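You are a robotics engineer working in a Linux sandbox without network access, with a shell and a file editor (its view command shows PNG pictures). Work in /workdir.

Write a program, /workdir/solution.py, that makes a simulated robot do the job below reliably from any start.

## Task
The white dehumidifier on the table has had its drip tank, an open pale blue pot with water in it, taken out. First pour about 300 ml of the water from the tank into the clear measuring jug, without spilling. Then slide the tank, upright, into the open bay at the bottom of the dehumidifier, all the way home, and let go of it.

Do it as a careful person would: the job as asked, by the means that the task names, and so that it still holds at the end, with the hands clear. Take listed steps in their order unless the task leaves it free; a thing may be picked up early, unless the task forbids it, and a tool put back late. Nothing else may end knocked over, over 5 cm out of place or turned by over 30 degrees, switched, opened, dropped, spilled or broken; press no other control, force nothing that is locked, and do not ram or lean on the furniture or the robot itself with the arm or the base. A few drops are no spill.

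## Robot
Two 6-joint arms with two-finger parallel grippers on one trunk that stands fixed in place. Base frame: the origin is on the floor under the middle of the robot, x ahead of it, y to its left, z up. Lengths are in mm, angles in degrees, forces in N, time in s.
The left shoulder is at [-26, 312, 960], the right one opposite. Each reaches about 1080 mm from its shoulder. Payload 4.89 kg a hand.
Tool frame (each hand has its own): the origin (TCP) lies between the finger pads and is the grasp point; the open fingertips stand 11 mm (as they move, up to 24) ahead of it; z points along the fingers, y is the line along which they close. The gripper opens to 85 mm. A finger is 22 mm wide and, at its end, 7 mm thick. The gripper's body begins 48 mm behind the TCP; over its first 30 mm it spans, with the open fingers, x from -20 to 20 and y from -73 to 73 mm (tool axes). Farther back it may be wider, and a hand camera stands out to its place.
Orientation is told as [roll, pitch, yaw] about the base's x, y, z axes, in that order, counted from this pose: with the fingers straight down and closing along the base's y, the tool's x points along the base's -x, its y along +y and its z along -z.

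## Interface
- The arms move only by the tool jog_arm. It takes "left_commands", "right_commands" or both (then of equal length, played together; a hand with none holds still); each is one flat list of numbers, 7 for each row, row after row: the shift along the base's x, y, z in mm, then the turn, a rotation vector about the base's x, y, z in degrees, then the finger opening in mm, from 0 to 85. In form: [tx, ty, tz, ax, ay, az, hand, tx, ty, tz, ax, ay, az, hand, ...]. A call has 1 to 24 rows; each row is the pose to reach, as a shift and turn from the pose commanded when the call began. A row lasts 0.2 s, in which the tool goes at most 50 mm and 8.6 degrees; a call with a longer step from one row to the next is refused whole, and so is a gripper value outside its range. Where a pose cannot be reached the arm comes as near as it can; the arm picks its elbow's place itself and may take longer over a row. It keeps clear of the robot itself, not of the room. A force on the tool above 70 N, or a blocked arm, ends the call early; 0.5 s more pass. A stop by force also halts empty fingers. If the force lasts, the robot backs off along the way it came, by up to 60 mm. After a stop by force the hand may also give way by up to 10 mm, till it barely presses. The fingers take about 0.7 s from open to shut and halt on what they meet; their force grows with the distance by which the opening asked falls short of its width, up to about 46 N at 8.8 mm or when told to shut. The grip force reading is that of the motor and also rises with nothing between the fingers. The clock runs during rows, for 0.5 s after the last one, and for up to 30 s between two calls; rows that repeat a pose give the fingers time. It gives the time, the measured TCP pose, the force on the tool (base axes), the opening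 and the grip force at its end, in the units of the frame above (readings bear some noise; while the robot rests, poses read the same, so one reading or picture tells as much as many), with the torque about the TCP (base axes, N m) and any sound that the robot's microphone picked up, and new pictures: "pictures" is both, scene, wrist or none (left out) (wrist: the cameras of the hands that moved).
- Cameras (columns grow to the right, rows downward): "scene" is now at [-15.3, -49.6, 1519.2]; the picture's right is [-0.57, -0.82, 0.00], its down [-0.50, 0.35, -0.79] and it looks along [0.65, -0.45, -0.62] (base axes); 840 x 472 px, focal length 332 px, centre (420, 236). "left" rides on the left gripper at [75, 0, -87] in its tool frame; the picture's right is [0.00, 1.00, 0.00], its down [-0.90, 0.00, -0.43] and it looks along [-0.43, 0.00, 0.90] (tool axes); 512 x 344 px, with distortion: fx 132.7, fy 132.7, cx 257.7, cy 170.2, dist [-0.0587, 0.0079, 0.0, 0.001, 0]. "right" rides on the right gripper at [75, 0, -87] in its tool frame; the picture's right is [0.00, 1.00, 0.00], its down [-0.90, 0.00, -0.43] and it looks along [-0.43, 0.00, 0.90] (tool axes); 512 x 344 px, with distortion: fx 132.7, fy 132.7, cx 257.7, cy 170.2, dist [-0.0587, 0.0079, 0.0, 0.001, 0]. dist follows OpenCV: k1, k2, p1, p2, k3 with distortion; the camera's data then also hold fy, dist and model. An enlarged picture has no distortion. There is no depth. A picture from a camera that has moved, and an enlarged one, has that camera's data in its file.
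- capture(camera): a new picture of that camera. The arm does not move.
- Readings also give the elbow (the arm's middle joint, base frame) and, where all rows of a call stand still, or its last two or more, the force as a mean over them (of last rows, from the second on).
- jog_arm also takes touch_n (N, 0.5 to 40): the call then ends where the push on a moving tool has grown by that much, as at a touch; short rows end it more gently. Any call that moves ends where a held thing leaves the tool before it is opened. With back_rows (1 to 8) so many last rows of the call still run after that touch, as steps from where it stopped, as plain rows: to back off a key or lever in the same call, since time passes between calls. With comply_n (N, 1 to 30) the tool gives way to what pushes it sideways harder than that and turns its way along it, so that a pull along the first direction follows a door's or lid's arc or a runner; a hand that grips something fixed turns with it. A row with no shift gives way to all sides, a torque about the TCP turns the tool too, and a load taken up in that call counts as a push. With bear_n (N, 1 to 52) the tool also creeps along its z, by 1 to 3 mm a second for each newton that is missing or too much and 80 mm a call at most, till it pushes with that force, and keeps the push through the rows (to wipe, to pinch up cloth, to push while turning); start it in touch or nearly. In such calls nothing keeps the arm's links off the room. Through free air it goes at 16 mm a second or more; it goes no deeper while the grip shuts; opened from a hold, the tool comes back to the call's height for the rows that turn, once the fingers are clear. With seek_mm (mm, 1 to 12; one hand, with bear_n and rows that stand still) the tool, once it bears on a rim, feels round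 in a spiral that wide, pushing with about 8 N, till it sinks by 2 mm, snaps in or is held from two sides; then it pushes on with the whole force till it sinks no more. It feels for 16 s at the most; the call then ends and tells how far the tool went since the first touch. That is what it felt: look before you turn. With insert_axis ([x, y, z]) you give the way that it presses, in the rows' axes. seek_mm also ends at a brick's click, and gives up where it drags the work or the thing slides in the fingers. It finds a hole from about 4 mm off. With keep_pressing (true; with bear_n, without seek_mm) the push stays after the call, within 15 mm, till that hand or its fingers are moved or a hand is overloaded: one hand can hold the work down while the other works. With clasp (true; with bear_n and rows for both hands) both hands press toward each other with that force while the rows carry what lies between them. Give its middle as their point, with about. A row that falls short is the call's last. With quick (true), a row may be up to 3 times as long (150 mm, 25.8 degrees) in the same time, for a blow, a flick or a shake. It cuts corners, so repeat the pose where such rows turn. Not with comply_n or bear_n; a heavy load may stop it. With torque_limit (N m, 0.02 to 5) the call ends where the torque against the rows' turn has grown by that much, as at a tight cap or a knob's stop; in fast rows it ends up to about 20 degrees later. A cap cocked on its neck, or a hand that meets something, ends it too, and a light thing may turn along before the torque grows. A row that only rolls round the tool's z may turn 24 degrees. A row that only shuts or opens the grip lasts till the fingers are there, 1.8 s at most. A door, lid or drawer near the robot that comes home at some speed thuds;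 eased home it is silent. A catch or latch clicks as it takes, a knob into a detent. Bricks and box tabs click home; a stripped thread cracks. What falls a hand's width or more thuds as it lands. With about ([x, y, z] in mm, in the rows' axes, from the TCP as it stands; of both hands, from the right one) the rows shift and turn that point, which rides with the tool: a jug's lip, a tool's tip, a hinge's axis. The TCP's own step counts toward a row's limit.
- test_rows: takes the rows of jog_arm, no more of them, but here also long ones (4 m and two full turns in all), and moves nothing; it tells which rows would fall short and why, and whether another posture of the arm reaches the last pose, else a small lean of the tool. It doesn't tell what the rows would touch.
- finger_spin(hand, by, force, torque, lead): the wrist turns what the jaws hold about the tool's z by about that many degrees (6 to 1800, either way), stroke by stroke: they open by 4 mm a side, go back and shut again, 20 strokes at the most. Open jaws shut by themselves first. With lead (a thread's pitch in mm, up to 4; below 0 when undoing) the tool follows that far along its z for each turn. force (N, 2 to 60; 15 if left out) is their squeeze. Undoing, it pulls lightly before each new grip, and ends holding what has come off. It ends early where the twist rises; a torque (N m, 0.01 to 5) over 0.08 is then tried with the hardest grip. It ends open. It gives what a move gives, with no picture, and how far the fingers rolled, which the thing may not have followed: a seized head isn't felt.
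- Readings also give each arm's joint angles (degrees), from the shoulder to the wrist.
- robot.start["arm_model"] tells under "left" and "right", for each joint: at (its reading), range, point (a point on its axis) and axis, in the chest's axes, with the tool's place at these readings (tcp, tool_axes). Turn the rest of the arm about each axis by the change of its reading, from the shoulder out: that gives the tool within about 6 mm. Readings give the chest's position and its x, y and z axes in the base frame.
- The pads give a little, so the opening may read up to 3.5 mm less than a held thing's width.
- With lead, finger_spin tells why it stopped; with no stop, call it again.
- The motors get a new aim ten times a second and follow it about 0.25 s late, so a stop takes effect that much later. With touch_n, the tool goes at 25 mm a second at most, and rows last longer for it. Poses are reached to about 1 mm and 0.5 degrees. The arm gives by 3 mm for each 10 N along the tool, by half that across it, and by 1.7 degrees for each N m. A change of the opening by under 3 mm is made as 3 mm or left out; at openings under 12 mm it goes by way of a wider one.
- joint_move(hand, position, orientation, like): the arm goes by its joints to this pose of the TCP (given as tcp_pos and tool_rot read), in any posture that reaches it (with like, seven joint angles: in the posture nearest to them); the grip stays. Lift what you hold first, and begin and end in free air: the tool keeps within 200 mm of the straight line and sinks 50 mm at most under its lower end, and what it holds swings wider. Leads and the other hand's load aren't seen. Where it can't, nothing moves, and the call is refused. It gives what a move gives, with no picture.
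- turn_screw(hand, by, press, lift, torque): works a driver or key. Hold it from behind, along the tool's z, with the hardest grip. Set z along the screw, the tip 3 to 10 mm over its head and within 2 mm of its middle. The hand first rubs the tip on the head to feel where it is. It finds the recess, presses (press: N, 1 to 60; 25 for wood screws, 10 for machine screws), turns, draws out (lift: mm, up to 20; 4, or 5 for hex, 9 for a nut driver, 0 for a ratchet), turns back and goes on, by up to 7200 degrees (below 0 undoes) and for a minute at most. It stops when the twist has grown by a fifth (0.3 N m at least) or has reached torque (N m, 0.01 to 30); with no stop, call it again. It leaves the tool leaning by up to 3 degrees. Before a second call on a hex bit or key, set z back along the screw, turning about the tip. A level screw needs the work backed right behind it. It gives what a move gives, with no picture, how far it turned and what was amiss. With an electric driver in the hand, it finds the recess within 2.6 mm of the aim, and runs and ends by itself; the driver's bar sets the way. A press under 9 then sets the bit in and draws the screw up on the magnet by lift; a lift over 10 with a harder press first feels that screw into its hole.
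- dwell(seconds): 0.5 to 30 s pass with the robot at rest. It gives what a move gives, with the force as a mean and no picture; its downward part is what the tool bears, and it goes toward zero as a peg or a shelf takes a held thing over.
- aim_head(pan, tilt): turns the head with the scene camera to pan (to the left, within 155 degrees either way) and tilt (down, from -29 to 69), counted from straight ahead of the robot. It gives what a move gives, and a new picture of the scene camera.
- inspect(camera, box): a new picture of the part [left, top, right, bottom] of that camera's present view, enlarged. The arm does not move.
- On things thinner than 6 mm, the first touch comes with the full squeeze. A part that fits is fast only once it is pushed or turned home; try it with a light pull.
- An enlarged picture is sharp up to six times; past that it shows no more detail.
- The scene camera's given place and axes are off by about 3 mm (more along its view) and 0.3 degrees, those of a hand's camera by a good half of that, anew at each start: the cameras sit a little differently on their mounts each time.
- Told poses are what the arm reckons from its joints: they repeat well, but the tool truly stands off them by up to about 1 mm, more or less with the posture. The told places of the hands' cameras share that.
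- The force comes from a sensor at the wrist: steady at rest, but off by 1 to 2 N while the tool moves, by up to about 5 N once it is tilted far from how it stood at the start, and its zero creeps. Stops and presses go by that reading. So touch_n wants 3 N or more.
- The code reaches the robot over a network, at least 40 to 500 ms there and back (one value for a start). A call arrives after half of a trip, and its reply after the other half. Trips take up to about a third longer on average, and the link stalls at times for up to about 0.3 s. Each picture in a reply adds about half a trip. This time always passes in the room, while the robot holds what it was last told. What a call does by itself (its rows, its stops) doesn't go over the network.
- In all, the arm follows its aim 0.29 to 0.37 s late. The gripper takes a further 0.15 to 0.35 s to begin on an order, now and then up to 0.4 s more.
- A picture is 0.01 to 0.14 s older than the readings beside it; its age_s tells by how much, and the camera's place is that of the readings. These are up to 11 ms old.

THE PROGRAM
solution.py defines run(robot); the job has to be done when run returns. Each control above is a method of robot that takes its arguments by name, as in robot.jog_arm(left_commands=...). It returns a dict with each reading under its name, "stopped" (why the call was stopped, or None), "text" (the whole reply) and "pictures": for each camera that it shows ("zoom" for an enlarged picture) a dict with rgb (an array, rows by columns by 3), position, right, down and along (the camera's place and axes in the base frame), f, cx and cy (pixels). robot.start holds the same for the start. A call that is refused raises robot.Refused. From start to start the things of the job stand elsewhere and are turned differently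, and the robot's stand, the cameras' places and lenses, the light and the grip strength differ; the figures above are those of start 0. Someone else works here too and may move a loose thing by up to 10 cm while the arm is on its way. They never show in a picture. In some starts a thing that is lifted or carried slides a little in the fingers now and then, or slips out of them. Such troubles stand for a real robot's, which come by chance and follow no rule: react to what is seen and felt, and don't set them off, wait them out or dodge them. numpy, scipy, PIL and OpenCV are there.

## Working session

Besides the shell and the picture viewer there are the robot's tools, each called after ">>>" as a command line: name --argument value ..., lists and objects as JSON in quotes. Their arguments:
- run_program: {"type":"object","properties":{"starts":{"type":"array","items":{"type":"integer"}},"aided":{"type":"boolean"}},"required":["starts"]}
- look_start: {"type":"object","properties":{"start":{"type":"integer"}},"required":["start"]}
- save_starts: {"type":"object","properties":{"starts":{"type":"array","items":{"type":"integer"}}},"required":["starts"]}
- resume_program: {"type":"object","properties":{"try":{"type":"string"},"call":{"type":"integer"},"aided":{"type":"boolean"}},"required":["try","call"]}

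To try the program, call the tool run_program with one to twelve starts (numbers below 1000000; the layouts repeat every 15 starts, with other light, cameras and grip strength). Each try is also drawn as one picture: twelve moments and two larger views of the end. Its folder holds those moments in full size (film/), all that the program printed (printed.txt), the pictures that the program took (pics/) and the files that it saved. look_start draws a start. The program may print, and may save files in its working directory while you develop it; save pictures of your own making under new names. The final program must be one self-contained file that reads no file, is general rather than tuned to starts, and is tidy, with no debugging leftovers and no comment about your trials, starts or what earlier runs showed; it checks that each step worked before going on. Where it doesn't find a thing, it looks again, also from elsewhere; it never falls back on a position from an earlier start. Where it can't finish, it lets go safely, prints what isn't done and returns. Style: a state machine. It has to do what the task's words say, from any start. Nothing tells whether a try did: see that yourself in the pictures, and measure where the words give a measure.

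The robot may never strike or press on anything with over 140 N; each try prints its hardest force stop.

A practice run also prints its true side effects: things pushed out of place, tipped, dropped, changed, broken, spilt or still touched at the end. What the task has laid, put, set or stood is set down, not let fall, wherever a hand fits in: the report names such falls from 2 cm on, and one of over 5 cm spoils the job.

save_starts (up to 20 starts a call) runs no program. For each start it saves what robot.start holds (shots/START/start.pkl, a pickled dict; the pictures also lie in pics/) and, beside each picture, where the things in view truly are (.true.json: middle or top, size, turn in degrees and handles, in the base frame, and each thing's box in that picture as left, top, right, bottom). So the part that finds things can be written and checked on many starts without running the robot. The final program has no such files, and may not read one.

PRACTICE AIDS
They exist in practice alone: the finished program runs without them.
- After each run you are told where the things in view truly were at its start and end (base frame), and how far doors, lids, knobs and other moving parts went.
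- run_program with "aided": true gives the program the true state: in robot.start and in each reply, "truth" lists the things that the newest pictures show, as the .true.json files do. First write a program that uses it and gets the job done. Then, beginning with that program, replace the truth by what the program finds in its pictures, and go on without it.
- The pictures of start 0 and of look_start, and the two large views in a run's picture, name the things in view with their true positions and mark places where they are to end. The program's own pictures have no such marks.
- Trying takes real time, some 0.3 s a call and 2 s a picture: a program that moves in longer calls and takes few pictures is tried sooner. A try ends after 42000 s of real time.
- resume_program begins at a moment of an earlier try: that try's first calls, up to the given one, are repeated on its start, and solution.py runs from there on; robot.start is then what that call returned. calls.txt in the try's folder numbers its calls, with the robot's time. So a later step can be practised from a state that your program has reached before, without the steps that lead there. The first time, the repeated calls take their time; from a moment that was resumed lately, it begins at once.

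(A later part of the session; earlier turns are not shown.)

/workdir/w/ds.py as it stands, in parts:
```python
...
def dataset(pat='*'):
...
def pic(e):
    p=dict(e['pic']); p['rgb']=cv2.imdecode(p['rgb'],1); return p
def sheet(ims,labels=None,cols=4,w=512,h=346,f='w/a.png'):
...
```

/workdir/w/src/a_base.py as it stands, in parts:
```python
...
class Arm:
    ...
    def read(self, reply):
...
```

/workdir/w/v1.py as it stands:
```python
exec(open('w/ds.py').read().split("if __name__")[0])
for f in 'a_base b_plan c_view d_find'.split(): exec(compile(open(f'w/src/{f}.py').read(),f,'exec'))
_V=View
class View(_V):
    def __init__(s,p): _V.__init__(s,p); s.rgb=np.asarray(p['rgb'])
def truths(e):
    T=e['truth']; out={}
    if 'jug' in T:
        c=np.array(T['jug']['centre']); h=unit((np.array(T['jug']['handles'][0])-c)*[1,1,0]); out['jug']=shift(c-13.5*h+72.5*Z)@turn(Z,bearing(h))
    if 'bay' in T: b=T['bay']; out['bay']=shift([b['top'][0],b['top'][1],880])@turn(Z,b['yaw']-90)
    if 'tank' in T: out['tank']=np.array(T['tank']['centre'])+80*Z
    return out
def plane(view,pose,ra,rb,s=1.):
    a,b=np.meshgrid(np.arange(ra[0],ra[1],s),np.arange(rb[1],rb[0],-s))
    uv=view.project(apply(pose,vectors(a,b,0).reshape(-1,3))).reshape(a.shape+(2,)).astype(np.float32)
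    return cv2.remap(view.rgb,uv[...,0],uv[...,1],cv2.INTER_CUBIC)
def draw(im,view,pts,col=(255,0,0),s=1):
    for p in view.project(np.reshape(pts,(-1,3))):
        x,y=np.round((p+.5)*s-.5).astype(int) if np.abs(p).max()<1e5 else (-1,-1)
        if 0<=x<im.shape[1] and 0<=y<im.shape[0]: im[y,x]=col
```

>>> run_program --starts '[120,121,122,123,124,125,126,127,128,129,131,133]' --aided true

```text
start 120: the program ran to its end; ended at 151 s after 75 calls; force stops 0; side effects: none; picture: runs/020_start120/film.png
truly, at the start (base frame, mm): dehumidifier tank middle [977.0, -317.0, 960.0], turned -38.0 degrees; measuring jug middle [490.0, -458.0, 952.0], turned 89.0 degrees; dehumidifier bay top [1071.0, -131.0, 910.0], turned -45.0 degrees
truly, at the end (base frame, mm): dehumidifier tank middle [913.0, -333.0, 960.0], turned -58.0 degrees; measuring jug middle [490.0, -458.0, 952.0], turned 89.0 degrees; dehumidifier bay top [1071.0, -131.0, 910.0], turned -45.0 degrees; dehumidifier fan middle [958.0, -145.0, 1270.0], turned to -0.0 degrees (shut 0.0, open 360.0); dehumidifier middle [1096.0, -106.0, 1130.0], turned -45.0 degrees; lint roller middle [778.0, -552.0, 906.0], turned -45.0 degrees; laundry scale tare button middle [1117.0, -530.0, 899.0], slid to -0.0 (shut 0.0, open 2.0)
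truly, parts that move: dehumidifier fan turns from 0 (shut) to 360 (open) degrees: -0 at the start, -0 to -0 on the way, -0 at the end; dehumidifier dial turns from 0 (shut) to 120 (open) degrees: 0 at the start, 0 to 0 on the way, 0 at the end; laundry scale tare button slides from 0 (shut) to 2 (open) mm: -0 at the start, -0 to -0 on the way, -0 at the end
 fh7.2 w458 p0 lag1.5
~~ c47 pour t=101.5 [  1.7   2.4 -43.4] tilt 28 27 op 3.2
~~ c48 pour t=104.9 [ -2.4   2.  -40.2] tilt 51 52 op 2.8
c49 t105 pour fh26.51
pour: the tank has slid in the fingers
~~ c50 recover t=106.2 [ -2.3   1.3 -18.5] tilt 51 53 op 2.8
~~ c51 recover t=110.2 [  0.2   2.8 -21.2] tilt 28 28 op 2.8
~~ c52 recover t=113.8 [  5.4   4.2 -25.9] tilt 4 0 op 3.6
~~ c54 recover t=120.3 [ 18.    5.  -36.5] tilt 12 1 op 4.0
~~ c55 recover t=124.1 [ 37.4   4.2 -48.1] tilt 24 0 op 3.6
~~ c59 recover t=129.4 [ 32.    2.4 -46.9] tilt 21 0 op 3.2
c59 t129 recover at [229.8  48.8 179. ] err [-28.6  16.8 -18.8]
recover: the tank found nothing to stand on
~~ c61 recover t=131.5 [ 38.9   1.  -49.8] tilt 25 0 op 3.2
~~ c62 recover t=133.9 [ 63.1   2.6 -71.2] tilt 0 0 op 0.0
.. c62 recover t=133.9 {} stopped in row 1 (right hand): the held thing left the tool; the commanded pose is now the
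c62 t134 recover at [254.6  31.1 160. ] err [-53.3  34.4   0.2]
recover: the right arm was stopped: stopped in row 1 (right hand): the held thing left the tool; the commanded pose is now the measured one
.. c65 recover t=138.3 {'right hand out of reach, approached as far as the arm can': 'row 4 (row 4: joint 3 at its end (1 is at the shoulder); short by 11.0 mm and 0.0 degrees)'} 
[  5.   61.5   2.   69.3 117.6 -96. ] -0.2
c65 t138 recover at [254.6  31.1 160. ] err [-53.9  34.1   0.2]
recover: the right arm fell short of its aim
c66 t139 recover at [254.6  31.1 160. ] err [-53.9  34.1   0.2]
find_bay: found no free path for the arm
c67 t141 recover at [254.6  31.1 160. ] err [-53.9  34.1   0.2]
find_bay: found no free path for the arm
c68 t142 recover at [254.6  31.1 160. ] err [-53.9  34.1   0.2]
find_bay: found no free path for the arm
c69 t143 recover at [254.6  31.1 160. ] err [-53.9  34.1   0.2]
find_bay: found no free path for the arm
c70 t144 recover at [254.6  31.1 160. ] err [-53.9  34.1   0.2]
find_bay: found no free path for the arm
c71 t146 recover at [254.6  31.1 160. ] err [-53.9  34.1   0.2]
find_bay: found no free path for the arm
c72 t147 recover at [254.6  31.1 160. ] err [-53.9  34.1   0.2]
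find_bay: found no free path for the arm
c73 t148 recover at [254.6  31.1 160. ] err [-53.9  34.1   0.2]
find_bay: found no free path for the arm
c74 t149 recover at [254.6  31.1 160. ] err [-53.9  34.1   0.2]
find_bay: found no free path for the arm
c75 t151 give_up
The jug holds about 0 ml.
Not done: pouring 300 ml into the jug.
Not done: sliding the tank home.

start 121: the program ran to its end; ended at 379 s after 153 calls; force stops 0; side effects: none; picture: runs/020_start121/film.png
truly, at the start (base frame, mm): dehumidifier tank middle [760.0, -368.0, 960.0], turned 51.0 degrees; measuring jug middle [403.0, -634.0, 952.0], turned 131.0 degrees; dehumidifier bay top [1071.0, -202.0, 910.0], turned -45.0 degrees
truly, at the end (base frame, mm): dehumidifier tank middle [718.0, -367.0, 960.0], turned 23.0 degrees; measuring jug middle [403.0, -634.0, 952.0], turned 131.0 degrees; dehumidifier bay top [1071.0, -202.0, 910.0], turned -45.0 degrees; dehumidifier fan middle [958.0, -216.0, 1270.0], turned to -0.0 degrees (shut 0.0, open 360.0); dehumidifier middle [1096.0, -177.0, 1130.0], turned -45.0 degrees; lint roller middle [778.0, -622.0, 906.0], turned -45.0 degrees
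truly, parts that move: dehumidifier fan turns from 0 (shut) to 360 (open) degrees: -0 at the start, -0 to -0 on the way, -0 at the end; dehumidifier dial turns from 0 (shut) to 120 (open) degrees: 0 at the start, 0 to 0 on the way, 0 at the end
1.5]
~~ c29 pick t=51.0 [ 1.6 -1.3  3. ] tilt 0 1 op 8.0
c34 t60 pick ft.71 fh-0.58 w555 p0 lag1.5
c45 t88 measure sj.43/.17 fh1.68 w555 p0 lag1.5
~~ c46 pour t=96.4 [0.5 5.3 2.1] tilt 3 0 op 6.8
c56 t132 pour fh-0.33 tilt71.8
c68 t157 measure sj.4/.18 fw115.17/.6 wd121. fh.79 w434 p121 lag5.3
~~ c79 pour t=200.5 [ 0.2 11.   1.7] tilt 9 0 op 6.1
c79 t200 pour fh-0.62 tilt76.7
c91 t225 measure sj.38/.2 fw254.16/.62 wd258. fh7.04 w297 p258 lag5.1
~~ c94 pour t=239.6 [ 1.  15.5 -3.9] tilt 55 58 op 2.9
c101 t266 pour fh8.29 tilt77.6
c113 t290 measure sj.38/.2 fw253.69/.62 wd273. fh5.19 w282 p273 lag6.0
c117 t305 pour fh11.71
pour: the tank has slid in the fingers
~~ c118 recover t=306.1 [ 0.4 17.9  6.3] tilt 56 59 op 2.9
~~ c119 recover t=310.1 [ 0.5 20.8  1.4] tilt 30 30 op 2.9
c127 t331 recover at [ 356.4 -116.   176. ] err [-17.3  12.5 -17.5]
recover: the tank found nothing to stand on
c135 t348 recover at [ 356.4 -116.   176. ] err [-17.3  12.5 -17.5]
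recover: the tank found nothing to stand on
~~ c142 recover t=364.2 [  8.7  39.3 -17.2] tilt 0 0 op 40.1
.. c143 recover t=366.1 {'right hand out of reach, approached as far as the arm can': 'row 5 (row 5: joint 3 at its end (1 is at the shoulder); short by 7.0 mm and 0.0 degrees)'} 
[ 1.4 61.1  1.9 35.7 96.4 -6.1] -0.5
c143 t366 recover at [ 366.3 -132.9  160. ] err [-26.4  29.7  -1.5]
recover: the right arm fell short of its aim
c144 t367 recover at [ 366.3 -132.9  160. ] err [-26.4  29.7  -1.5]
find_bay: found no free path for the arm
c145 t369 recover at [ 366.3 -132.9  160. ] err [-26.4  29.7  -1.5]
find_bay: found no free path for the arm
c146 t370 recover at [ 366.3 -132.9  160. ] err [-26.4  29.7  -1.5]
find_bay: found no free path for the arm
c147 t371 recover at [ 366.3 -132.9  160. ] err [-26.4  29.7  -1.5]
find_bay: found no free path for the arm
c148 t373 recover at [ 366.3 -132.9  160. ] err [-26.4  29.7  -1.5]
find_bay: found no free path for the arm
c149 t374 recover at [ 366.3 -132.9  160. ] err [-26.4  29.7  -1.5]
find_bay: found no free path for the arm
c150 t375 recover at [ 366.3 -132.9  160. ] err [-26.4  29.7  -1.5]
find_bay: found no free path for the arm
c151 t377 recover at [ 366.3 -132.9  160. ] err [-26.4  29.7  -1.5]
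find_bay: found no free path for the arm
c152 t378 recover at [ 366.3 -132.9  160. ] err [-26.4  29.7  -1.5]
find_bay: found no free path for the arm
c153 t379 give_up
The jug holds about 273 ml.
Not done: pouring 300 ml into the jug.
Not done: sliding the tank home.

start 122: the program ran to its end; ended at 342 s after 127 calls; force stops 0; side effects: none; picture: runs/020_start122/film.png
truly, at the start (base frame, mm): dehumidifier tank middle [895.0, -360.0, 960.0], turned 34.0 degrees; measuring jug middle [535.0, -477.0, 952.0], turned -31.0 degrees; dehumidifier bay top [1071.0, -130.0, 910.0], turned -45.0 degrees
truly, at the end (base frame, mm): dehumidifier tank middle [1085.0, -120.0, 990.0], turned -19.0 degrees; measuring jug middle [535.0, -477.0, 952.0], turned -31.0 degrees; dehumidifier fan middle [958.0, -145.0, 1270.0], turned to 0.0 degrees (shut 0.0, open 360.0); dehumidifier dial middle [1067.0, -262.0, 1245.0], turned to 0.0 degrees (shut 0.0, open 120.0); dehumidifier middle [1096.0, -106.0, 1130.0], turned -45.0 degrees; lint roller middle [778.0, -551.0, 906.0], turned -45.0 degrees
truly, parts that move: dehumidifier fan turns from 0 (shut) to 360 (open) degrees: -0 at the start, -0 to -0 on the way, 0 at the end; dehumidifier dial turns from 0 (shut) to 120 (open) degrees: 0 at the start, 0 to 0 on the way, 0 at the end; stain spray trigger turns from 0 (shut) to 20 (open) degrees: -0 at the start, -0 to -0 on the way, -0 at the end; laundry scale tare button slides from 0 (shut) to 2 (open) mm: -0 at the start, -0 to -0 on the way, -0 at the end
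c19 t32 find_tank pt.66 at [287.1  38.2 160. ] err [1.  4.5 2. ]
~~ c29 pick t=53.2 [ 1.  -0.4 -1.6] tilt 0 1 op 7.2
c34 t63 pick ft.62 fh6.97 w508 p0 lag1.5
c46 t99 measure sj.31/.19 fh7.47 w508 p0 lag1.5
c57 t144 pour fh7.05 tilt73.7
c69 t168 measure sj.26/.19 fw162.37/.55 wd174. fh6.94 w333 p174 lag3.5
c79 t210 pour fh7.53 tilt77.4
c91 t236 measure sj.24/.18 fw241.4/.43 wd284. fh7.04 w224 p284 lag2.8
c101 t274 pour fh7.24 tilt77.2
c113 t299 measure sj.23/.19 fw253.73/.41 wd298. fh7.41 w210 p298 lag2.6
c121 t324 enter_bay fh7.38 at [ 62.9   3.5 190. ] err [ 2.2 -2.   2. ]
c127 t342 find_tank pt.68 at [-17.    2.8 190. ] err [-0.6 -2.8  2. ]
The jug holds about 298 ml.
The tank is home in the bay.

start 123: the program ran to its end; ended at 268 s after 105 calls; force stops 0; side effects: none; picture: runs/020_start123/film.png
truly, at the start (base frame, mm): dehumidifier tank middle [889.0, -589.0, 960.0], turned -92.0 degrees; measuring jug middle [593.0, -456.0, 952.0], turned -141.0 degrees; dehumidifier bay top [1071.0, -272.0, 910.0], turned -45.0 degrees
truly, at the end (base frame, mm): dehumidifier tank middle [1081.0, -260.0, 990.0], turned -133.0 degrees; measuring jug middle [593.0, -456.0, 952.0], turned -141.0 degrees; dehumidifier fan middle [958.0, -286.0, 1270.0], turned to 0.0 degrees (shut 0.0, open 360.0); dehumidifier dial middle [1067.0, -403.0, 1245.0], turned to 0.0 degrees (shut 0.0, open 120.0); dehumidifier middle [1096.0, -247.0, 1130.0], turned -45.0 degrees; static spray can middle [1129.0, -688.0, 1505.0], turned -134.0 degrees; lint roller middle [778.0, -693.0, 906.0], turned -45.0 degrees
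truly, parts that move: dehumidifier fan turns from 0 (shut) to 360 (open) degrees: -0 at the start, -0 to -0 on the way, 0 at the end; dehumidifier dial turns from 0 (shut) to 120 (open) degrees: 0 at the start, 0 to 0 on the way, 0 at the end; stain spray trigger turns from 0 (shut) to 20 (open) degrees: -0 at the start, -0 to -0 on the way, -0 at the end; laundry scale tare button slides from 0 (shut) to 2 (open) mm: -0 at the start, -0 to -0 on the way, -0 at the end
c19 t30 find_tank pt.7 at [352.8  95.5 160. ] err [ 1.1  3.1 -0.4]
~~ c29 pick t=49.0 [ 1.  -0.6  1.9] tilt 0 1 op 7.6
c34 t58 pick ft.75 fh-2. w419 p0 lag1.5
c45 t88 measure sj.4/.22 fh-3.56 w419 p0 lag1.5
c56 t134 pour fh-3.31 tilt77.5
c68 t157 measure sj.4/.21 fw170.66/.52 wd194. fh-3.45 w225 p194 lag2.9
c78 t197 pour fh-3.14 tilt81.2
c90 t220 measure sj.37/.21 fw270.35/.5 wd306. fh-3.26 w113 p306 lag1.0
c99 t250 enter_bay fh-1.82 at [ 66.5  -1.4 190. ] err [ 0.6  0.1 -0.4]
c105 t268 find_tank pt.59 at [-15.6  -1.4 190. ] err [ 3.1  0.8 -0.4]
The jug holds about 306 ml.
The tank is home in the bay.

start 124: the program ran to its end; ended at 479 s after 174 calls; force stops 0; side effects: none; picture: runs/020_start124/film.png
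truly, at the start (base frame, mm): dehumidifier tank middle [801.0, -499.0, 960.0], turned 172.0 degrees; measuring jug middle [260.0, -650.0, 952.0], turned -116.0 degrees; dehumidifier bay top [930.0, -272.0, 910.0], turned -45.0 degrees
truly, at the end (base frame, mm): dehumidifier tank middle [941.0, -261.0, 990.0], turned 114.0 degrees; measuring jug middle [260.0, -650.0, 952.0], turned -116.0 degrees; dehumidifier fan middle [817.0, -286.0, 1270.0], turned to 0.0 degrees (shut 0.0, open 360.0); dehumidifier dial middle [926.0, -403.0, 1245.0], turned to 0.0 degrees (shut 0.0, open 120.0); dehumidifier middle [955.0, -247.0, 1130.0], turned -45.0 degrees
truly, parts that move: dehumidifier fan turns from 0 (shut) to 360 (open) degrees: -0 at the start, -0 to -0 on the way, 0 at the end; dehumidifier dial turns from 0 (shut) to 120 (open) degrees: 0 at the start, 0 to 0 on the way, 0 at the end; laundry scale tare button slides from 0 (shut) to 2 (open) mm: -0 at the start, -0 to -0 on the way, -0 at the end
c19 t32 find_tank pt.71 at [251.7  69.3 160. ] err [1.6 0.9 0.8]
~~ c29 pick t=53.0 [ 2.5 -1.5 -0.5] tilt 0 1 op 6.0
c34 t62 pick ft.77 fh.56 w420 p0 lag1.5
~~ c35 measure t=72.1 [ 2.2  2.6 -1.7] tilt 3 0 op 5.2
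~~ c36 measure t=76.0 [-0.1  9.3  0.3] tilt 9 0 op 3.6
c46 t95 measure sj.4/.24 fh2.27 w420 p0 lag1.5
c57 t140 pour fh-1.61 tilt77.4
c69 t164 measure sj.33/.23 fw124.4/.52 wd99. fh2.06 w321 p99 lag6.9
c80 t211 pour fh-1.28 tilt84.0
c92 t235 measure sj.3/.22 fw276.4/.54 wd250. fh3.92 w170 p250 lag6.8
c103 t278 pour fh-1.87 tilt85.6
c115 t302 measure sj.29/.23 fw311.52/.52 wd279. fh.74 w141 p279 lag7.4
c125 t344 pour fh-1.7 tilt86.2
c137 t368 measure sj.28/.22 fw327.79/.49 wd261. fh1.96 w159 p261 lag9.4
c148 t414 pour fh-1.5 tilt88.2
c160 t437 measure sj.28/.21 fw350.79/.5 wd293. fh.98 w127 p293 lag9.2
~~ c167 enter_bay t=458.7 [ 1.9 19.8 -9.8] tilt 0 1 op 40.0
c168 t462 enter_bay fh.94 at [ 60.8  18.4 190. ] err [  6.4 -18.4   0.8]
c174 t479 find_tank pt.7 at [-15.6   0.  190. ] err [ 1.1 -0.1  0.8]
The jug holds about 293 ml.
The tank is home in the bay.

start 125: the program ran to its end; ended at 450 s after 171 calls; force stops 0; side effects: none; picture: runs/020_start125/film.png
truly, at the start (base frame, mm): dehumidifier tank middle [866.0, -244.0, 960.0], turned 13.0 degrees; measuring jug middle [522.0, -441.0, 952.0], turned 126.0 degrees; driver charger middle [-2517.0, 2263.0, 936.0], turned 45.0 degrees
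truly, at the end (base frame, mm): dehumidifier tank middle [1081.0, -119.0, 990.0], turned -56.0 degrees; measuring jug middle [522.0, -441.0, 952.0], turned 126.0 degrees; driver charger middle [-2517.0, 2263.0, 936.0], turned 45.0 degrees; dehumidifier dial middle [1067.0, -262.0, 1245.0], turned to 0.0 degrees (shut 0.0, open 120.0); dehumidifier fan middle [958.0, -145.0, 1270.0], turned to -0.0 degrees (shut 0.0, open 360.0); dehumidifier middle [1096.0, -106.0, 1130.0], turned -45.0 degrees; lint roller middle [778.0, -552.0, 906.0], turned -45.0 degrees
truly, parts that move: dehumidifier fan turns from 0 (shut) to 360 (open) degrees: -0 at the start, -0 to -0 on the way, -0 at the end; dehumidifier dial turns from 0 (shut) to 120 (open) degrees: 0 at the start, 0 to 0 on the way, 0 at the end; laundry scale tare button slides from 0 (shut) to 2 (open) mm: -0 at the start, -0 to -0 on the way, -0 at the end
c19 t32 find_tank pt.71 at [224.9 -65.1 160. ] err [-0.4  3.6  2.8]
~~ c29 pick t=51.6 [ 0.6 -0.6 -1.5] tilt 0 1 op 7.2
c34 t60 pick ft.71 fh3.27 w524 p0 lag1.5
c46 t95 measure sj.32/.24 fh2.66 w524 p0 lag1.5
c57 t139 pour fh2.82 tilt73.0
c69 t162 measure sj.33/.23 fw149.45/.6 wd180. fh2.8 w344 p180 lag3.2
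c79 t201 pour fh2.69 tilt76.5
c91 t225 measure sj.29/.23 fw234.46/.54 wd285. fh2.62 w240 p285 lag2.6
c101 t262 pour fh2.33 tilt76.3
c113 t286 measure sj.3/.24 fw243.22/.53 wd285. fh2.75 w239 p285 lag3.8
c123 t323 pour fh2.84 tilt77.5
c135 t347 measure sj.29/.24 fw268.6/.53 wd285. fh2.82 w240 p285 lag5.1
c145 t386 pour fh2.46 tilt78.8
c157 t409 measure sj.29/.24 fw305.47/.53 wd326. fh2.66 w198 p326 lag3.3
c165 t432 enter_bay fh2.85 at [ 62.2  -0.  190. ] err [ 3.  -1.4  2.8]
c171 t450 find_tank pt.69 at [-15.6  -1.4 190. ] err [ 1.8 -1.1  2.8]
The jug holds about 326 ml.
The tank is home in the bay.

start 126: the program ran to its end; ended at 582 s after 204 calls; force stops 1, the hardest at 78 N; side effects: none; picture: runs/020_start126/film.png
truly, at the start (base frame, mm): dehumidifier tank middle [695.0, -377.0, 960.0], turned 8.0 degrees; measuring jug middle [297.0, -668.0, 952.0], turned 132.0 degrees; dehumidifier bay top [930.0, -272.0, 910.0], turned -45.0 degrees
truly, at the end (base frame, mm): dehumidifier tank middle [931.0, -270.0, 990.0], turned 107.0 degrees; measuring jug middle [297.0, -668.0, 952.0], turned 132.0 degrees; dehumidifier fan middle [797.0, -277.0, 1270.0], turned to 0.0 degrees (shut 0.0, open 360.0); dehumidifier dial middle [896.0, -403.0, 1245.0], turned to 0.0 degrees (shut 0.0, open 120.0); dehumidifier middle [938.0, -250.0, 1130.0], turned -50.0 degrees
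truly, parts that move: dehumidifier fan turns from 0 (shut) to 360 (open) degrees: -0 at the start, -0 to -0 on the way, 0 at the end; dehumidifier dial turns from 0 (shut) to 120 (open) degrees: 0 at the start, 0 to 0 on the way, 0 at the end; laundry scale tare button slides from 0 (shut) to 2 (open) mm: -0 at the start, -0 to -0 on the way, -0 at the end
.4 11.7  1.8] tilt 10 0 op 6.4
~~ c92 pour t=261.4 [ 0.3 15.8  1.1] tilt 29 30 op 5.9
c100 t294 pour fh5.65 tilt81.4
c112 t321 measure sj.38/.17 fw226.31/.52 wd260. fh6.59 w191 p260 lag6.2
~~ c118 pour t=346.1 [ 0.3 21.4  0.7] tilt 73 78 op 5.3
c122 t367 pour fh5.37 tilt83.3
c134 t394 measure sj.38/.18 fw237.17/.53 wd266. fh10.06 w185 p266 lag7.8
~~ c145 pour t=442.1 [ 1.7 20.2 -4.1] tilt 20 0 op 2.8
c145 t442 pour fh8.24 tilt85.0
c157 t469 measure sj.38/.2 fw259.42/.49 wd291. fh12.38 w161 p291 lag7.9
~~ c158 enter_bay t=475.9 [-0.4 20.6 -9.9] tilt 17 0 op 2.8
c160 t479 enter_bay fh19.67 at [179.6  22.6 220. ] err [  63.  -119.7  -58.9]
enter_bay: the tank has slid in the fingers
~~ c161 recover t=481.2 [ 0.3 20.8  4.7] tilt 17 0 op 2.8
~~ c166 recover t=496.6 [ 10.5  37.9 -11. ] tilt 0 0 op 40.0
c167 t500 recover at [242.5 -57.3 160. ] err [ -0.3 -38.8   1.1]
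c173 t508 find_tank pt.69 at [242.5 -57.3 160. ] err [-2.1 -2.8 -5.5]
~~ c183 pick t=529.7 [ 0.8 -2.7  7.2] tilt 1 1 op 7.6
c188 t540 pick ft.67 fh-0.25 w136 p291 lag0.0
~~ c190 enter_bay t=545.0 [0.4 0.5 4.4] tilt 3 0 op 7.3
!! c195 enter_bay t=559.9 tank moved [-22.   4.   0.] tilt 0
.. c195 enter_bay t=559.9 {'stops so far': '1, the hardest at 78 N'} stopped in row 9 (right hand): the force on the tool passed its limit at 78 N (the reading
c195 t560 enter_bay fh.5 at [ 57.6  -1.3 190. ] err [-11.4  17.   -5.5]
enter_bay: the right arm was stopped: stopped in row 9 (right hand): the force on the tool passed its limit at 78 N (the readings are from after the stop); the commanded pose is now the measured one
.. c196 recover t=561.3 {'stops so far': '1, the hardest at 78 N'} 
c196 t561 recover at [ 57.6  -1.3 190. ] err [-11.4  17.   -5.5]
!! c197 find_tank t=565.4 tank moved [ -5. -11.   0.] tilt 0
.. c197 find_tank t=565.4 {'stops so far': '1, the hardest at 78 N'} 
The tank is not home yet.
c198 t565 find_tank pt.5 at [ 68.5   3.9 190. ] err [-14.   -0.8  -5.5]
.. c199 push t=567.8 {'stops so far': '1, the hardest at 78 N'} 
.. c200 push t=570.4 {'stops so far': '1, the hardest at 78 N'} 
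.. c201 push t=576.4 {'stops so far': '1, the hardest at 78 N'} stopped in row 21 (right hand): the force on the tool changed by as much as was asked; the
.. c202 push t=579.0 {'stops so far': '1, the hardest at 78 N'} 
.. c203 find_tank t=581.0 {'stops so far': '1, the hardest at 78 N'} 
c204 t581 find_tank pt.48 at [-16.6  11.3 190. ] err [-6.9 -3.2 -5.5]
The jug holds about 291 ml.
The tank is home in the bay.

start 127: the program ran to its end; ended at 470 s after 195 calls; force stops 0; side effects: none; picture: runs/020_start127/film.png
truly, at the start (base frame, mm): dehumidifier tank middle [960.0, -390.0, 960.0], turned 160.0 degrees; measuring jug middle [444.0, -483.0, 952.0], turned 166.0 degrees; dehumidifier bay top [1071.0, -130.0, 910.0], turned -45.0 degrees
truly, at the end (base frame, mm): dehumidifier tank middle [1080.0, -118.0, 990.0], turned 100.0 degrees; measuring jug middle [444.0, -483.0, 952.0], turned 166.0 degrees; dehumidifier fan middle [958.0, -145.0, 1270.0], turned to 0.0 degrees (shut 0.0, open 360.0); dehumidifier dial middle [1067.0, -262.0, 1245.0], turned to 0.0 degrees (shut 0.0, open 120.0); dehumidifier middle [1096.0, -106.0, 1130.0], turned -45.0 degrees; lint roller middle [778.0, -551.0, 906.0], turned -45.0 degrees
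truly, parts that move: dehumidifier fan turns from 0 (shut) to 360 (open) degrees: -0 at the start, -0 to -0 on the way, 0 at the end; dehumidifier dial turns from 0 (shut) to 120 (open) degrees: 0 at the start, 0 to 0 on the way, 0 at the end; stain spray trigger turns from 0 (shut) to 20 (open) degrees: -0 at the start, -0 to -0 on the way, -0 at the end; laundry scale tare button slides from 0 (shut) to 2 (open) mm: -0 at the start, -0 to -0 on the way, -0 at the end
c19 t30 find_tank pt.69 at [262.3 105.4 160. ] err [-0.1  2.  -1.1]
~~ c29 pick t=48.5 [ 2.7 -0.6  1.9] tilt 0 1 op 7.6
c34 t58 pick ft.73 fh.97 w530 p0 lag1.5
~~ c36 measure t=73.4 [0.3 5.5 1.3] tilt 3 0 op 6.8
c46 t91 measure sj.29/.18 fh2.55 w530 p0 lag1.5
c57 t133 pour fh3.9 tilt72.8
c69 t156 measure sj.25/.23 fw123.43/.51 wd159. fh4.3 w370 p159 lag4.0
~~ c71 pour t=164.7 [-0.6  7.8 -2.9] tilt 26 28 op 6.1
c79 t195 pour fh5.12 tilt76.8
c91 t218 measure sj.2/.16 fw221.15/.47 wd262. fh6.49 w267 p262 lag4.1
c101 t255 pour fh7.59 tilt77.6
c113 t277 measure sj.18/.17 fw236.68/.45 wd281. fh8.65 w249 p281 lag4.7
~~ c119 pour t=296.6 [-0.1 11.4 -4.7] tilt 71 74 op 5.0
c123 t314 pour fh7.19 tilt78.2
~~ c127 measure t=325.8 [ 0.6  8.5 -7.8] tilt 7 0 op 4.3
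c135 t337 measure sj.18/.18 fw263.51/.46 wd296. fh14.25 w234 p296 lag4.6
measure: the tank has slid in the fingers
~~ c136 recover t=338.7 [1.2 8.9 4.6] tilt 7 0 op 4.3
~~ c141 recover t=354.7 [ 2.5 14.3  1.6] tilt 0 1 op 40.0
c142 t358 recover at [274.4 114.6 160. ] err [-12.7  -8.3  -1.1]
c154 t377 find_tank pt.67 at [274.4 114.6 160. ] err [ 1.4 -0.6 -1.9]
~~ c164 pick t=394.5 [ 1.1 -0.9  3. ] tilt 0 1 op 7.6
c169 t403 pick ft.72 fh-0.12 w198 p296 lag0.0
c181 t431 measure sj.28/.18 fw268.63/.53 wd296. fh-0.62 w198 p296 lag0.0
~~ c186 enter_bay t=446.9 [1.9 4.9 6. ] tilt 5 0 op 7.2
~~ c188 enter_bay t=450.0 [1.5 8.1 1. ] tilt 0 0 op 40.3
c189 t453 enter_bay fh.56 at [ 61.5   4.9 190. ] err [ 3.3 -6.9 -1.9]
c195 t470 find_tank pt.61 at [-14.8  -2.1 190. ] err [-1.8 -0.6 -1.9]
The jug holds about 296 ml.
The tank is home in the bay.

start 128: the program ran to its end; ended at 341 s after 129 calls; force stops 0; side effects: none; picture: runs/020_start128/film.png
truly, at the start (base frame, mm): dehumidifier tank middle [813.0, -312.0, 960.0], turned 47.0 degrees; measuring jug middle [475.0, -434.0, 952.0], turned -159.0 degrees; dehumidifier bay top [1036.0, -166.0, 910.0], turned -45.0 degrees
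truly, at the end (base frame, mm): dehumidifier tank middle [1048.0, -157.0, 990.0], turned -36.0 degrees; measuring jug middle [475.0, -434.0, 952.0], turned -159.0 degrees; dehumidifier fan middle [923.0, -180.0, 1270.0], turned to -0.0 degrees (shut 0.0, open 360.0); dehumidifier dial middle [1032.0, -297.0, 1245.0], turned to 0.0 degrees (shut 0.0, open 120.0); dehumidifier middle [1061.0, -141.0, 1130.0], turned -45.0 degrees; lint roller middle [743.0, -587.0, 906.0], turned -45.0 degrees
truly, parts that move: dehumidifier fan turns from 0 (shut) to 360 (open) degrees: -0 at the start, -0 to -0 on the way, -0 at the end; dehumidifier dial turns from 0 (shut) to 120 (open) degrees: 0 at the start, 0 to 0 on the way, 0 at the end; laundry scale tare button slides from 0 (shut) to 2 (open) mm: -0 at the start, -0 to -0 on the way, -0 at the end
c19 t27 find_tank pt.65 at [260.9 -54.4 160. ] err [0.4 3.6 1.7]
~~ c29 pick t=46.5 [ 0.9 -2.7 -0.5] tilt 0 1 op 5.9
c34 t55 pick ft.64 fh4.25 w472 p0 lag1.5
c45 t86 measure sj.39/.24 fh5.3 w472 p0 lag1.5
~~ c48 pour t=101.6 [-2.4  2.6  4.3] tilt 47 52 op 5.9
c56 t131 pour fh-3.3 tilt75.1
c68 t156 measure sj.37/.23 fw47.35/.58 wd54. fh2.99 w418 p54 lag8.2
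c80 t205 pour fh-2.94 tilt82.4
c92 t229 measure sj.35/.23 fw218.69/.52 wd227. fh10.07 w245 p227 lag8.6
c103 t274 pour fh-3.14 tilt84.6
c115 t298 measure sj.32/.26 fw274.83/.44 wd320. fh9.02 w152 p320 lag6.6
~~ c122 enter_bay t=320.8 [-4.7  6.   3.5] tilt 1 0 op 39.6
c123 t324 enter_bay fh-2.53 at [ 51.6   4.9 190. ] err [10.1 -3.   1.7]
c129 t340 find_tank pt.74 at [-14.8   2.1 190. ] err [-2.9 -1.2  1.7]
The jug holds about 320 ml.
The tank is home in the bay.

start 129: the program ran to its end; ended at 284 s after 104 calls; force stops 0; side effects: none; picture: runs/020_start129/film.png
truly, at the start (base frame, mm): dehumidifier tank middle [278.0, 1098.0, 960.0], turned -15.0 degrees; measuring jug middle [200.0, 742.0, 952.0], turned 145.0 degrees; driver charger middle [-2405.0, -2375.0, 936.0], turned 135.0 degrees
truly, at the end (base frame, mm): dehumidifier tank middle [-22.0, 1224.0, 990.0], turned 74.0 degrees; measuring jug middle [200.0, 742.0, 952.0], turned 145.0 degrees; driver charger middle [-2405.0, -2375.0, 936.0], turned 135.0 degrees; dehumidifier middle [-35.0, 1237.0, 1130.0], turned 45.0 degrees; lint roller middle [410.0, 919.0, 906.0], turned 45.0 degrees; laundry scale tare button middle [388.0, 1258.0, 899.0], slid to -0.0 (shut 0.0, open 2.0)
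truly, parts that move: dehumidifier fan turns from 0 (shut) to 360 (open) degrees: -0 at the start, -0 to -0 on the way, -0 at the end; dehumidifier dial turns from 0 (shut) to 120 (open) degrees: 0 at the start, 0 to 0 on the way, 0 at the end; laundry scale tare button slides from 0 (shut) to 2 (open) mm: -0 at the start, -0 to -0 on the way, -0 at the end
c19 t34 find_tank pt.7 at [285.  122.3 160. ] err [ 2.   3.8 -0.7]
~~ c29 pick t=56.0 [ 2.7 -2.7  1. ] tilt 0 1 op 6.5
c34 t66 pick ft.65 fh-7.16 w507 p0 lag1.5
c45 t97 measure sj.42/.24 fh1.74 w507 p0 lag1.5
~~ c48 pour t=113.4 [ 0.6 -0.5  4.5] tilt 48 51 op 6.0
c56 t144 pour fh-8.02 tilt73.7
c68 t169 measure sj.43/.43 fw142.81/.58 wd176. fh2.2 w331 p176 lag3.4
c78 t212 pour fh-7.7 tilt77.3
c90 t238 measure sj.41/.39 fw239.93/.55 wd302. fh1.75 w205 p302 lag1.9
~~ c97 enter_bay t=262.9 [-3.9  2.1  2.9] tilt 0 0 op 40.0
c98 t266 enter_bay fh-6.92 at [ 64.3  -0.7 190. ] err [ 5.4 -0.6 -0.7]
c104 t284 find_tank pt.64 at [-16.3  -0.7 190. ] err [ 0.5  1.6 -0.7]
The jug holds about 302 ml.
The tank is home in the bay.

start 131: the program ran to its end; ended at 528 s after 171 calls; force stops 0; side effects: none; picture: runs/020_start131/film.png
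truly, at the start (base frame, mm): dehumidifier tank middle [884.0, 510.0, 960.0], turned 14.0 degrees; measuring jug middle [721.0, 170.0, 952.0], turned 111.0 degrees; dehumidifier bay top [850.0, 865.0, 910.0], turned 0.0 degrees
truly, at the end (base frame, mm): dehumidifier tank middle [849.0, 881.0, 990.0], turned 75.0 degrees; measuring jug middle [721.0, 170.0, 952.0], turned 111.0 degrees; dehumidifier fan middle [780.0, 775.0, 1270.0], turned to 0.0 degrees (shut 0.0, open 360.0); dehumidifier dial middle [940.0, 769.0, 1245.0], turned to 0.0 degrees (shut 0.0, open 120.0); dehumidifier middle [850.0, 900.0, 1130.0], turned 0.0 degrees
truly, parts that move: dehumidifier fan turns from 0 (shut) to 360 (open) degrees: -0 at the start, -0 to -0 on the way, 0 at the end; dehumidifier dial turns from 0 (shut) to 120 (open) degrees: 0 at the start, 0 to 0 on the way, 0 at the end; laundry scale tare button slides from 0 (shut) to 2 (open) mm: -0 at the start, -0 to -0 on the way, -0 at the end; stain spray trigger turns from 0 (shut) to 20 (open) degrees: -0 at the start, -0 to -0 on the way, -0 at the end; iron heat dial turns from 0 (shut) to 270 (open) degrees: 0 at the start, 0 to 0 on the way, 0 at the end
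c19 t36 find_tank pt.69 at [355.  34. 160.] err [0.1 2.7 1.8]
~~ c29 pick t=56.9 [ 1.1 -1.8  0.2] tilt 0 1 op 7.3
c34 t67 pick ft.72 fh-1.55 w414 p0 lag1.5
c45 t93 measure sj.5/.2 fh-2.91 w414 p0 lag1.5
c59 t155 pour fh-2.85 tilt77.7
c74 t196 measure sj.47/.18 fw177.39/.61 wd199. fh-2.75 w214 p199 lag2.7
c87 t254 pour fh-4.18 tilt81.3
c102 t294 measure sj.49/.2 fw256.67/.58 wd266. fh-2.82 w148 p266 lag3.2
c115 t351 pour fh-3.59 tilt82.3
c130 t391 measure sj.44/.19 fw282.63/.58 wd284. fh-3.25 w130 p284 lag3.8
c143 t447 pour fh-3.74 tilt82.8
c158 t487 measure sj.47/.19 fw291.08/.57 wd299. fh-3.41 w114 p299 lag3.5
c165 t510 enter_bay fh-4.28 at [ 73.   1. 190.] err [1.3 0.8 1.8]
c171 t528 find_tank pt.72 at [-16.  -1. 190.] err [2.1 2.3 1.8]
The jug holds about 299 ml.
The tank is home in the bay.

start 133: the program ran to its end; ended at 453 s after 153 calls; force stops 0; side effects: none; picture: runs/020_start133/film.png
truly, at the start (base frame, mm): dehumidifier tank middle [383.0, -963.0, 960.0], turned 14.0 degrees; measuring jug middle [225.0, -704.0, 952.0], turned -77.0 degrees; dehumidifier bay top [615.0, -850.0, 910.0], turned -90.0 degrees
truly, at the end (base frame, mm): dehumidifier tank middle [630.0, -857.0, 990.0], turned -62.0 degrees; measuring jug middle [225.0, -704.0, 952.0], turned -77.0 degrees; driver charger middle [-230.0, 3380.0, 936.0], turned 0.0 degrees; dehumidifier fan middle [524.0, -778.0, 1270.0], turned to 0.0 degrees (shut 0.0, open 360.0); dehumidifier dial middle [517.0, -938.0, 1245.0], turned to 0.0 degrees (shut 0.0, open 120.0); dehumidifier middle [649.0, -849.0, 1130.0], turned -91.0 degrees
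truly, parts that move: dehumidifier fan turns from 0 (shut) to 360 (open) degrees: -0 at the start, -0 to -0 on the way, 0 at the end; dehumidifier dial turns from 0 (shut) to 120 (open) degrees: 0 at the start, 0 to 0 on the way, 0 at the end; stain spray trigger turns from 0 (shut) to 20 (open) degrees: -0 at the start, -0 to -0 on the way, -0 at the end; laundry scale tare button slides from 0 (shut) to 2 (open) mm: -0 at the start, -0 to -0 on the way, -0 at the end
c19 t36 find_tank pt.71 at [232. 113. 160.] err [ 0.3  5.8 -1.6]
~~ c29 pick t=56.7 [ 1.6 -4.4  2.2] tilt 0 1 op 6.8
c34 t66 pick ft.72 fh3.68 w446 p0 lag1.5
c46 t100 measure sj.35/.22 fh3.2 w446 p0 lag1.5
~~ c49 pour t=117.3 [-2.1  1.2  8.9] tilt 48 53 op 6.8
c57 t148 pour fh-6.15 tilt76.3
c69 t175 measure sj.4/.21 fw34.66/.57 wd75. fh-6.59 w372 p75 lag7.6
c81 t228 pour fh-6.78 tilt83.2
c93 t255 measure sj.38/.22 fw202.49/.53 wd246. fh-7.59 w200 p246 lag7.5
c104 t304 pour fh-7.18 tilt84.8
c116 t331 measure sj.38/.21 fw245.39/.53 wd282. fh-7.04 w164 p282 lag7.7
c126 t377 pour fh-7.16 tilt85.1
c138 t404 measure sj.4/.21 fw256.05/.53 wd299. fh-7.59 w147 p299 lag7.5
~~ c146 enter_bay t=431.5 [-6.1  5.1  5.8] tilt 2 0 op 40.3
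c147 t435 enter_bay fh-6.83 at [ 62.9   9.1 190. ] err [ 4.6 -0.1 -1.6]
c153 t452 find_tank pt.6 at [-16.1   7.7 190. ] err [-5.8 -0.6 -1.6]
The jug holds about 299 ml.
The tank is home in the bay.
```

```bash
cd /workdir; for d in runs/020_start*; do cp $d/data.pkl data/020_${d##*start}.pkl; done; head -12 runs/020_start120/printed.txt | cut -c1-120; echo; head -14 runs/020_start126/printed.txt | cut -c1-120; grep -E '^(19[0-8]) |find_bay ' runs/020_start126/log.txt | cut -c1-150; grep -h 'find_bay fc' runs/020*/log.txt | cut -c1-90
```

```text
c19 t32 find_tank pt.72 at [198.   65.1 160. ] err [4.5 1.8 0.2]
~~ c29 pick t=50.3 [ 1.6 -1.3 -0.3] tilt 0 1 op 6.8
~~ c30 pick t=52.5 [  7.    3.2 -47.5] tilt 4 1 op 3.6
c34 t60 pick ft.73 fh9.22 w458 p0 lag1.5
c45 t89 measure sj.39/.27 fh7.2 w458 p0 lag1.5
~~ c47 pour t=101.5 [  1.7   2.4 -43.4] tilt 28 27 op 3.2
~~ c48 pour t=104.9 [ -2.4   2.  -40.2] tilt 51 52 op 2.8
c49 t105 pour fh26.51
pour: the tank has slid in the fingers
~~ c50 recover t=106.2 [ -2.3   1.3 -18.5] tilt 51 53 op 2.8
~~ c51 recover t=110.2 [  0.2   2.8 -21.2] tilt 28 28 op 2.8
~~ c52 recover t=113.8 [  5.4   4.2 -25.9] tilt 4 0 op 3.6

c19 t38 find_tank pt.64 at [240.4 -91.9 160. ] err [-1.4  2.3  1.1]
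~~ c29 pick t=60.4 [ 0.  -0.7 -0.1] tilt 1 1 op 7.3
c34 t70 pick ft.54 fh4.89 w451 p0 lag1.5
c45 t101 measure sj.45/.2 fh5.27 w451 p0 lag1.5
c56 t150 pour fh3.24 tilt76.0
c68 t177 measure sj.39/.19 fw152.13/.56 wd181. fh4.52 w271 p181 lag3.4
~~ c73 pour t=196.8 [-0.2  3.2  1.2] tilt 67 69 op 7.3
c78 t222 pour fh2.24 tilt79.9
~~ c82 measure t=236.4 [-0.2  7.2  2.5] tilt 6 0 op 6.7
c90 t249 measure sj.37/.17 fw222.5/.53 wd253. fh2.3 w199 p253 lag4.3
~~ c91 pour t=257.2 [ 0.4 11.7  1.8] tilt 10 0 op 6.4
~~ c92 pour t=261.4 [ 0.3 15.8  1.1] tilt 29 30 op 5.9
c100 t294 pour fh5.65 tilt81.4
c112 t321 measure sj.38/.17 fw226.31/.52 wd260. fh6.59 w191 p260 lag6.2
8 find_bay jog_arm t=17.9 real=6.3 None [1.9, 0.5, -5.7]
9 find_bay inspect t=None real=1.1 None None
10 find_bay jog_arm t=21.3 real=3.0 None [2.0, 0.8, -6.2]
11 find_bay inspect t=None real=0.8 None None
c11 t21 find_bay fc.6 err [-1.3  1.7  1.1] -0.0
168 find_bay jog_arm t=502.4 real=4.9 None [2.2, 0.3, -6.7]
169 find_bay inspect t=None real=3.0 None None
170 find_bay jog_arm t=504.3 real=3.1 None [2.7, 0.3, -6.4]
171 find_bay inspect t=None real=1.9 None None
c171 t504 find_bay fc.58 err [-2.8 -2.5 -5.5] 0.0
190 enter_bay capture t=None real=1.9 None None
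191 enter_bay jog_arm t=546.9 real=3.5 None [0.0, -0.6, -3.9]
192 enter_bay jog_arm t=553.0 real=12.4 None [-0.1, -0.8, -4.3]
193 enter_bay jog_arm t=554.8 real=4.0 stopped in row 5 (right hand): the force on the to [-0.3, -1.1, -2.3]
194 enter_bay jog_arm t=556.5 real=5.1 None [0.6, -1.6, -3.8]
195 enter_bay jog_arm t=559.9 real=13.0 stopped in row 9 (right hand): the force on the to [-6.2, 0.3, -11.9]
196 recover dwell t=561.3 real=5.1 None [-2.1, 2.5, -9.7]
197 find_tank jog_arm t=565.4 real=10.4 None [2.3, 1.3, -5.7]
198 find_tank inspect t=None real=1.9 None None
c11 t17 find_bay fc.67 err [ 2.9 -4.4  0.2] 0.2
c11 t18 find_bay fc.72 err [ 0.9 -0.8 -1.5] 0.1
c11 t18 find_bay fc.58 err [-1.9  0.8  2. ] 0.2
c11 t16 find_bay fc.62 err [ 3.8 -1.1 -0.4] 0.1
c11 t17 find_bay fc.64 err [ 3.1 -0.9  0.8] 0.4
c11 t18 find_bay fc.58
c11 t21 find_bay fc.6 err [-1.3  1.7  1.1] -0.0
c171 t504 find_bay fc.58 err [-2.8 -2.5 -5.5] 0.0
c11 t16 find_bay fc.61 err [ 0.4 -1.4 -1.1] 0.4
c146 t363 find_bay fc.63 err [ 1.3 -2.8 -1.9] 0.5
c11 t16 find_bay fc.56 err [-1.4  1.5  1.7] -0.1
c11 t20 find_bay fc.66 err [ 6.1 -0.2 -0.7] -0.2
c11 t20 find_bay fc.63 err [5.3 1.2 1.8] 0.1
c11 t22 find_bay fc.59 err [-0.8  7.6 -1.6] -0.9
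```

```bash
cd /workdir && cat > w/t.py <<'EOF'
exec(open('w/v1.py').read())
D=dataset('020*'); ims=[];L=[]
for k in ('020_120','020_121','020_126'):
    es=[e for e in D[k] if e['hold'] is not None and e['cam']!='zoom']
    for e in es[:1]+es[-3:]: ims.append(pic(e)['rgb']); L.append(f"{k} {e['n']} {e['tag']}")
sheet(ims,L,w=400,h=270)
EOF
python3 w/t.py
```

```text
(no output)
```

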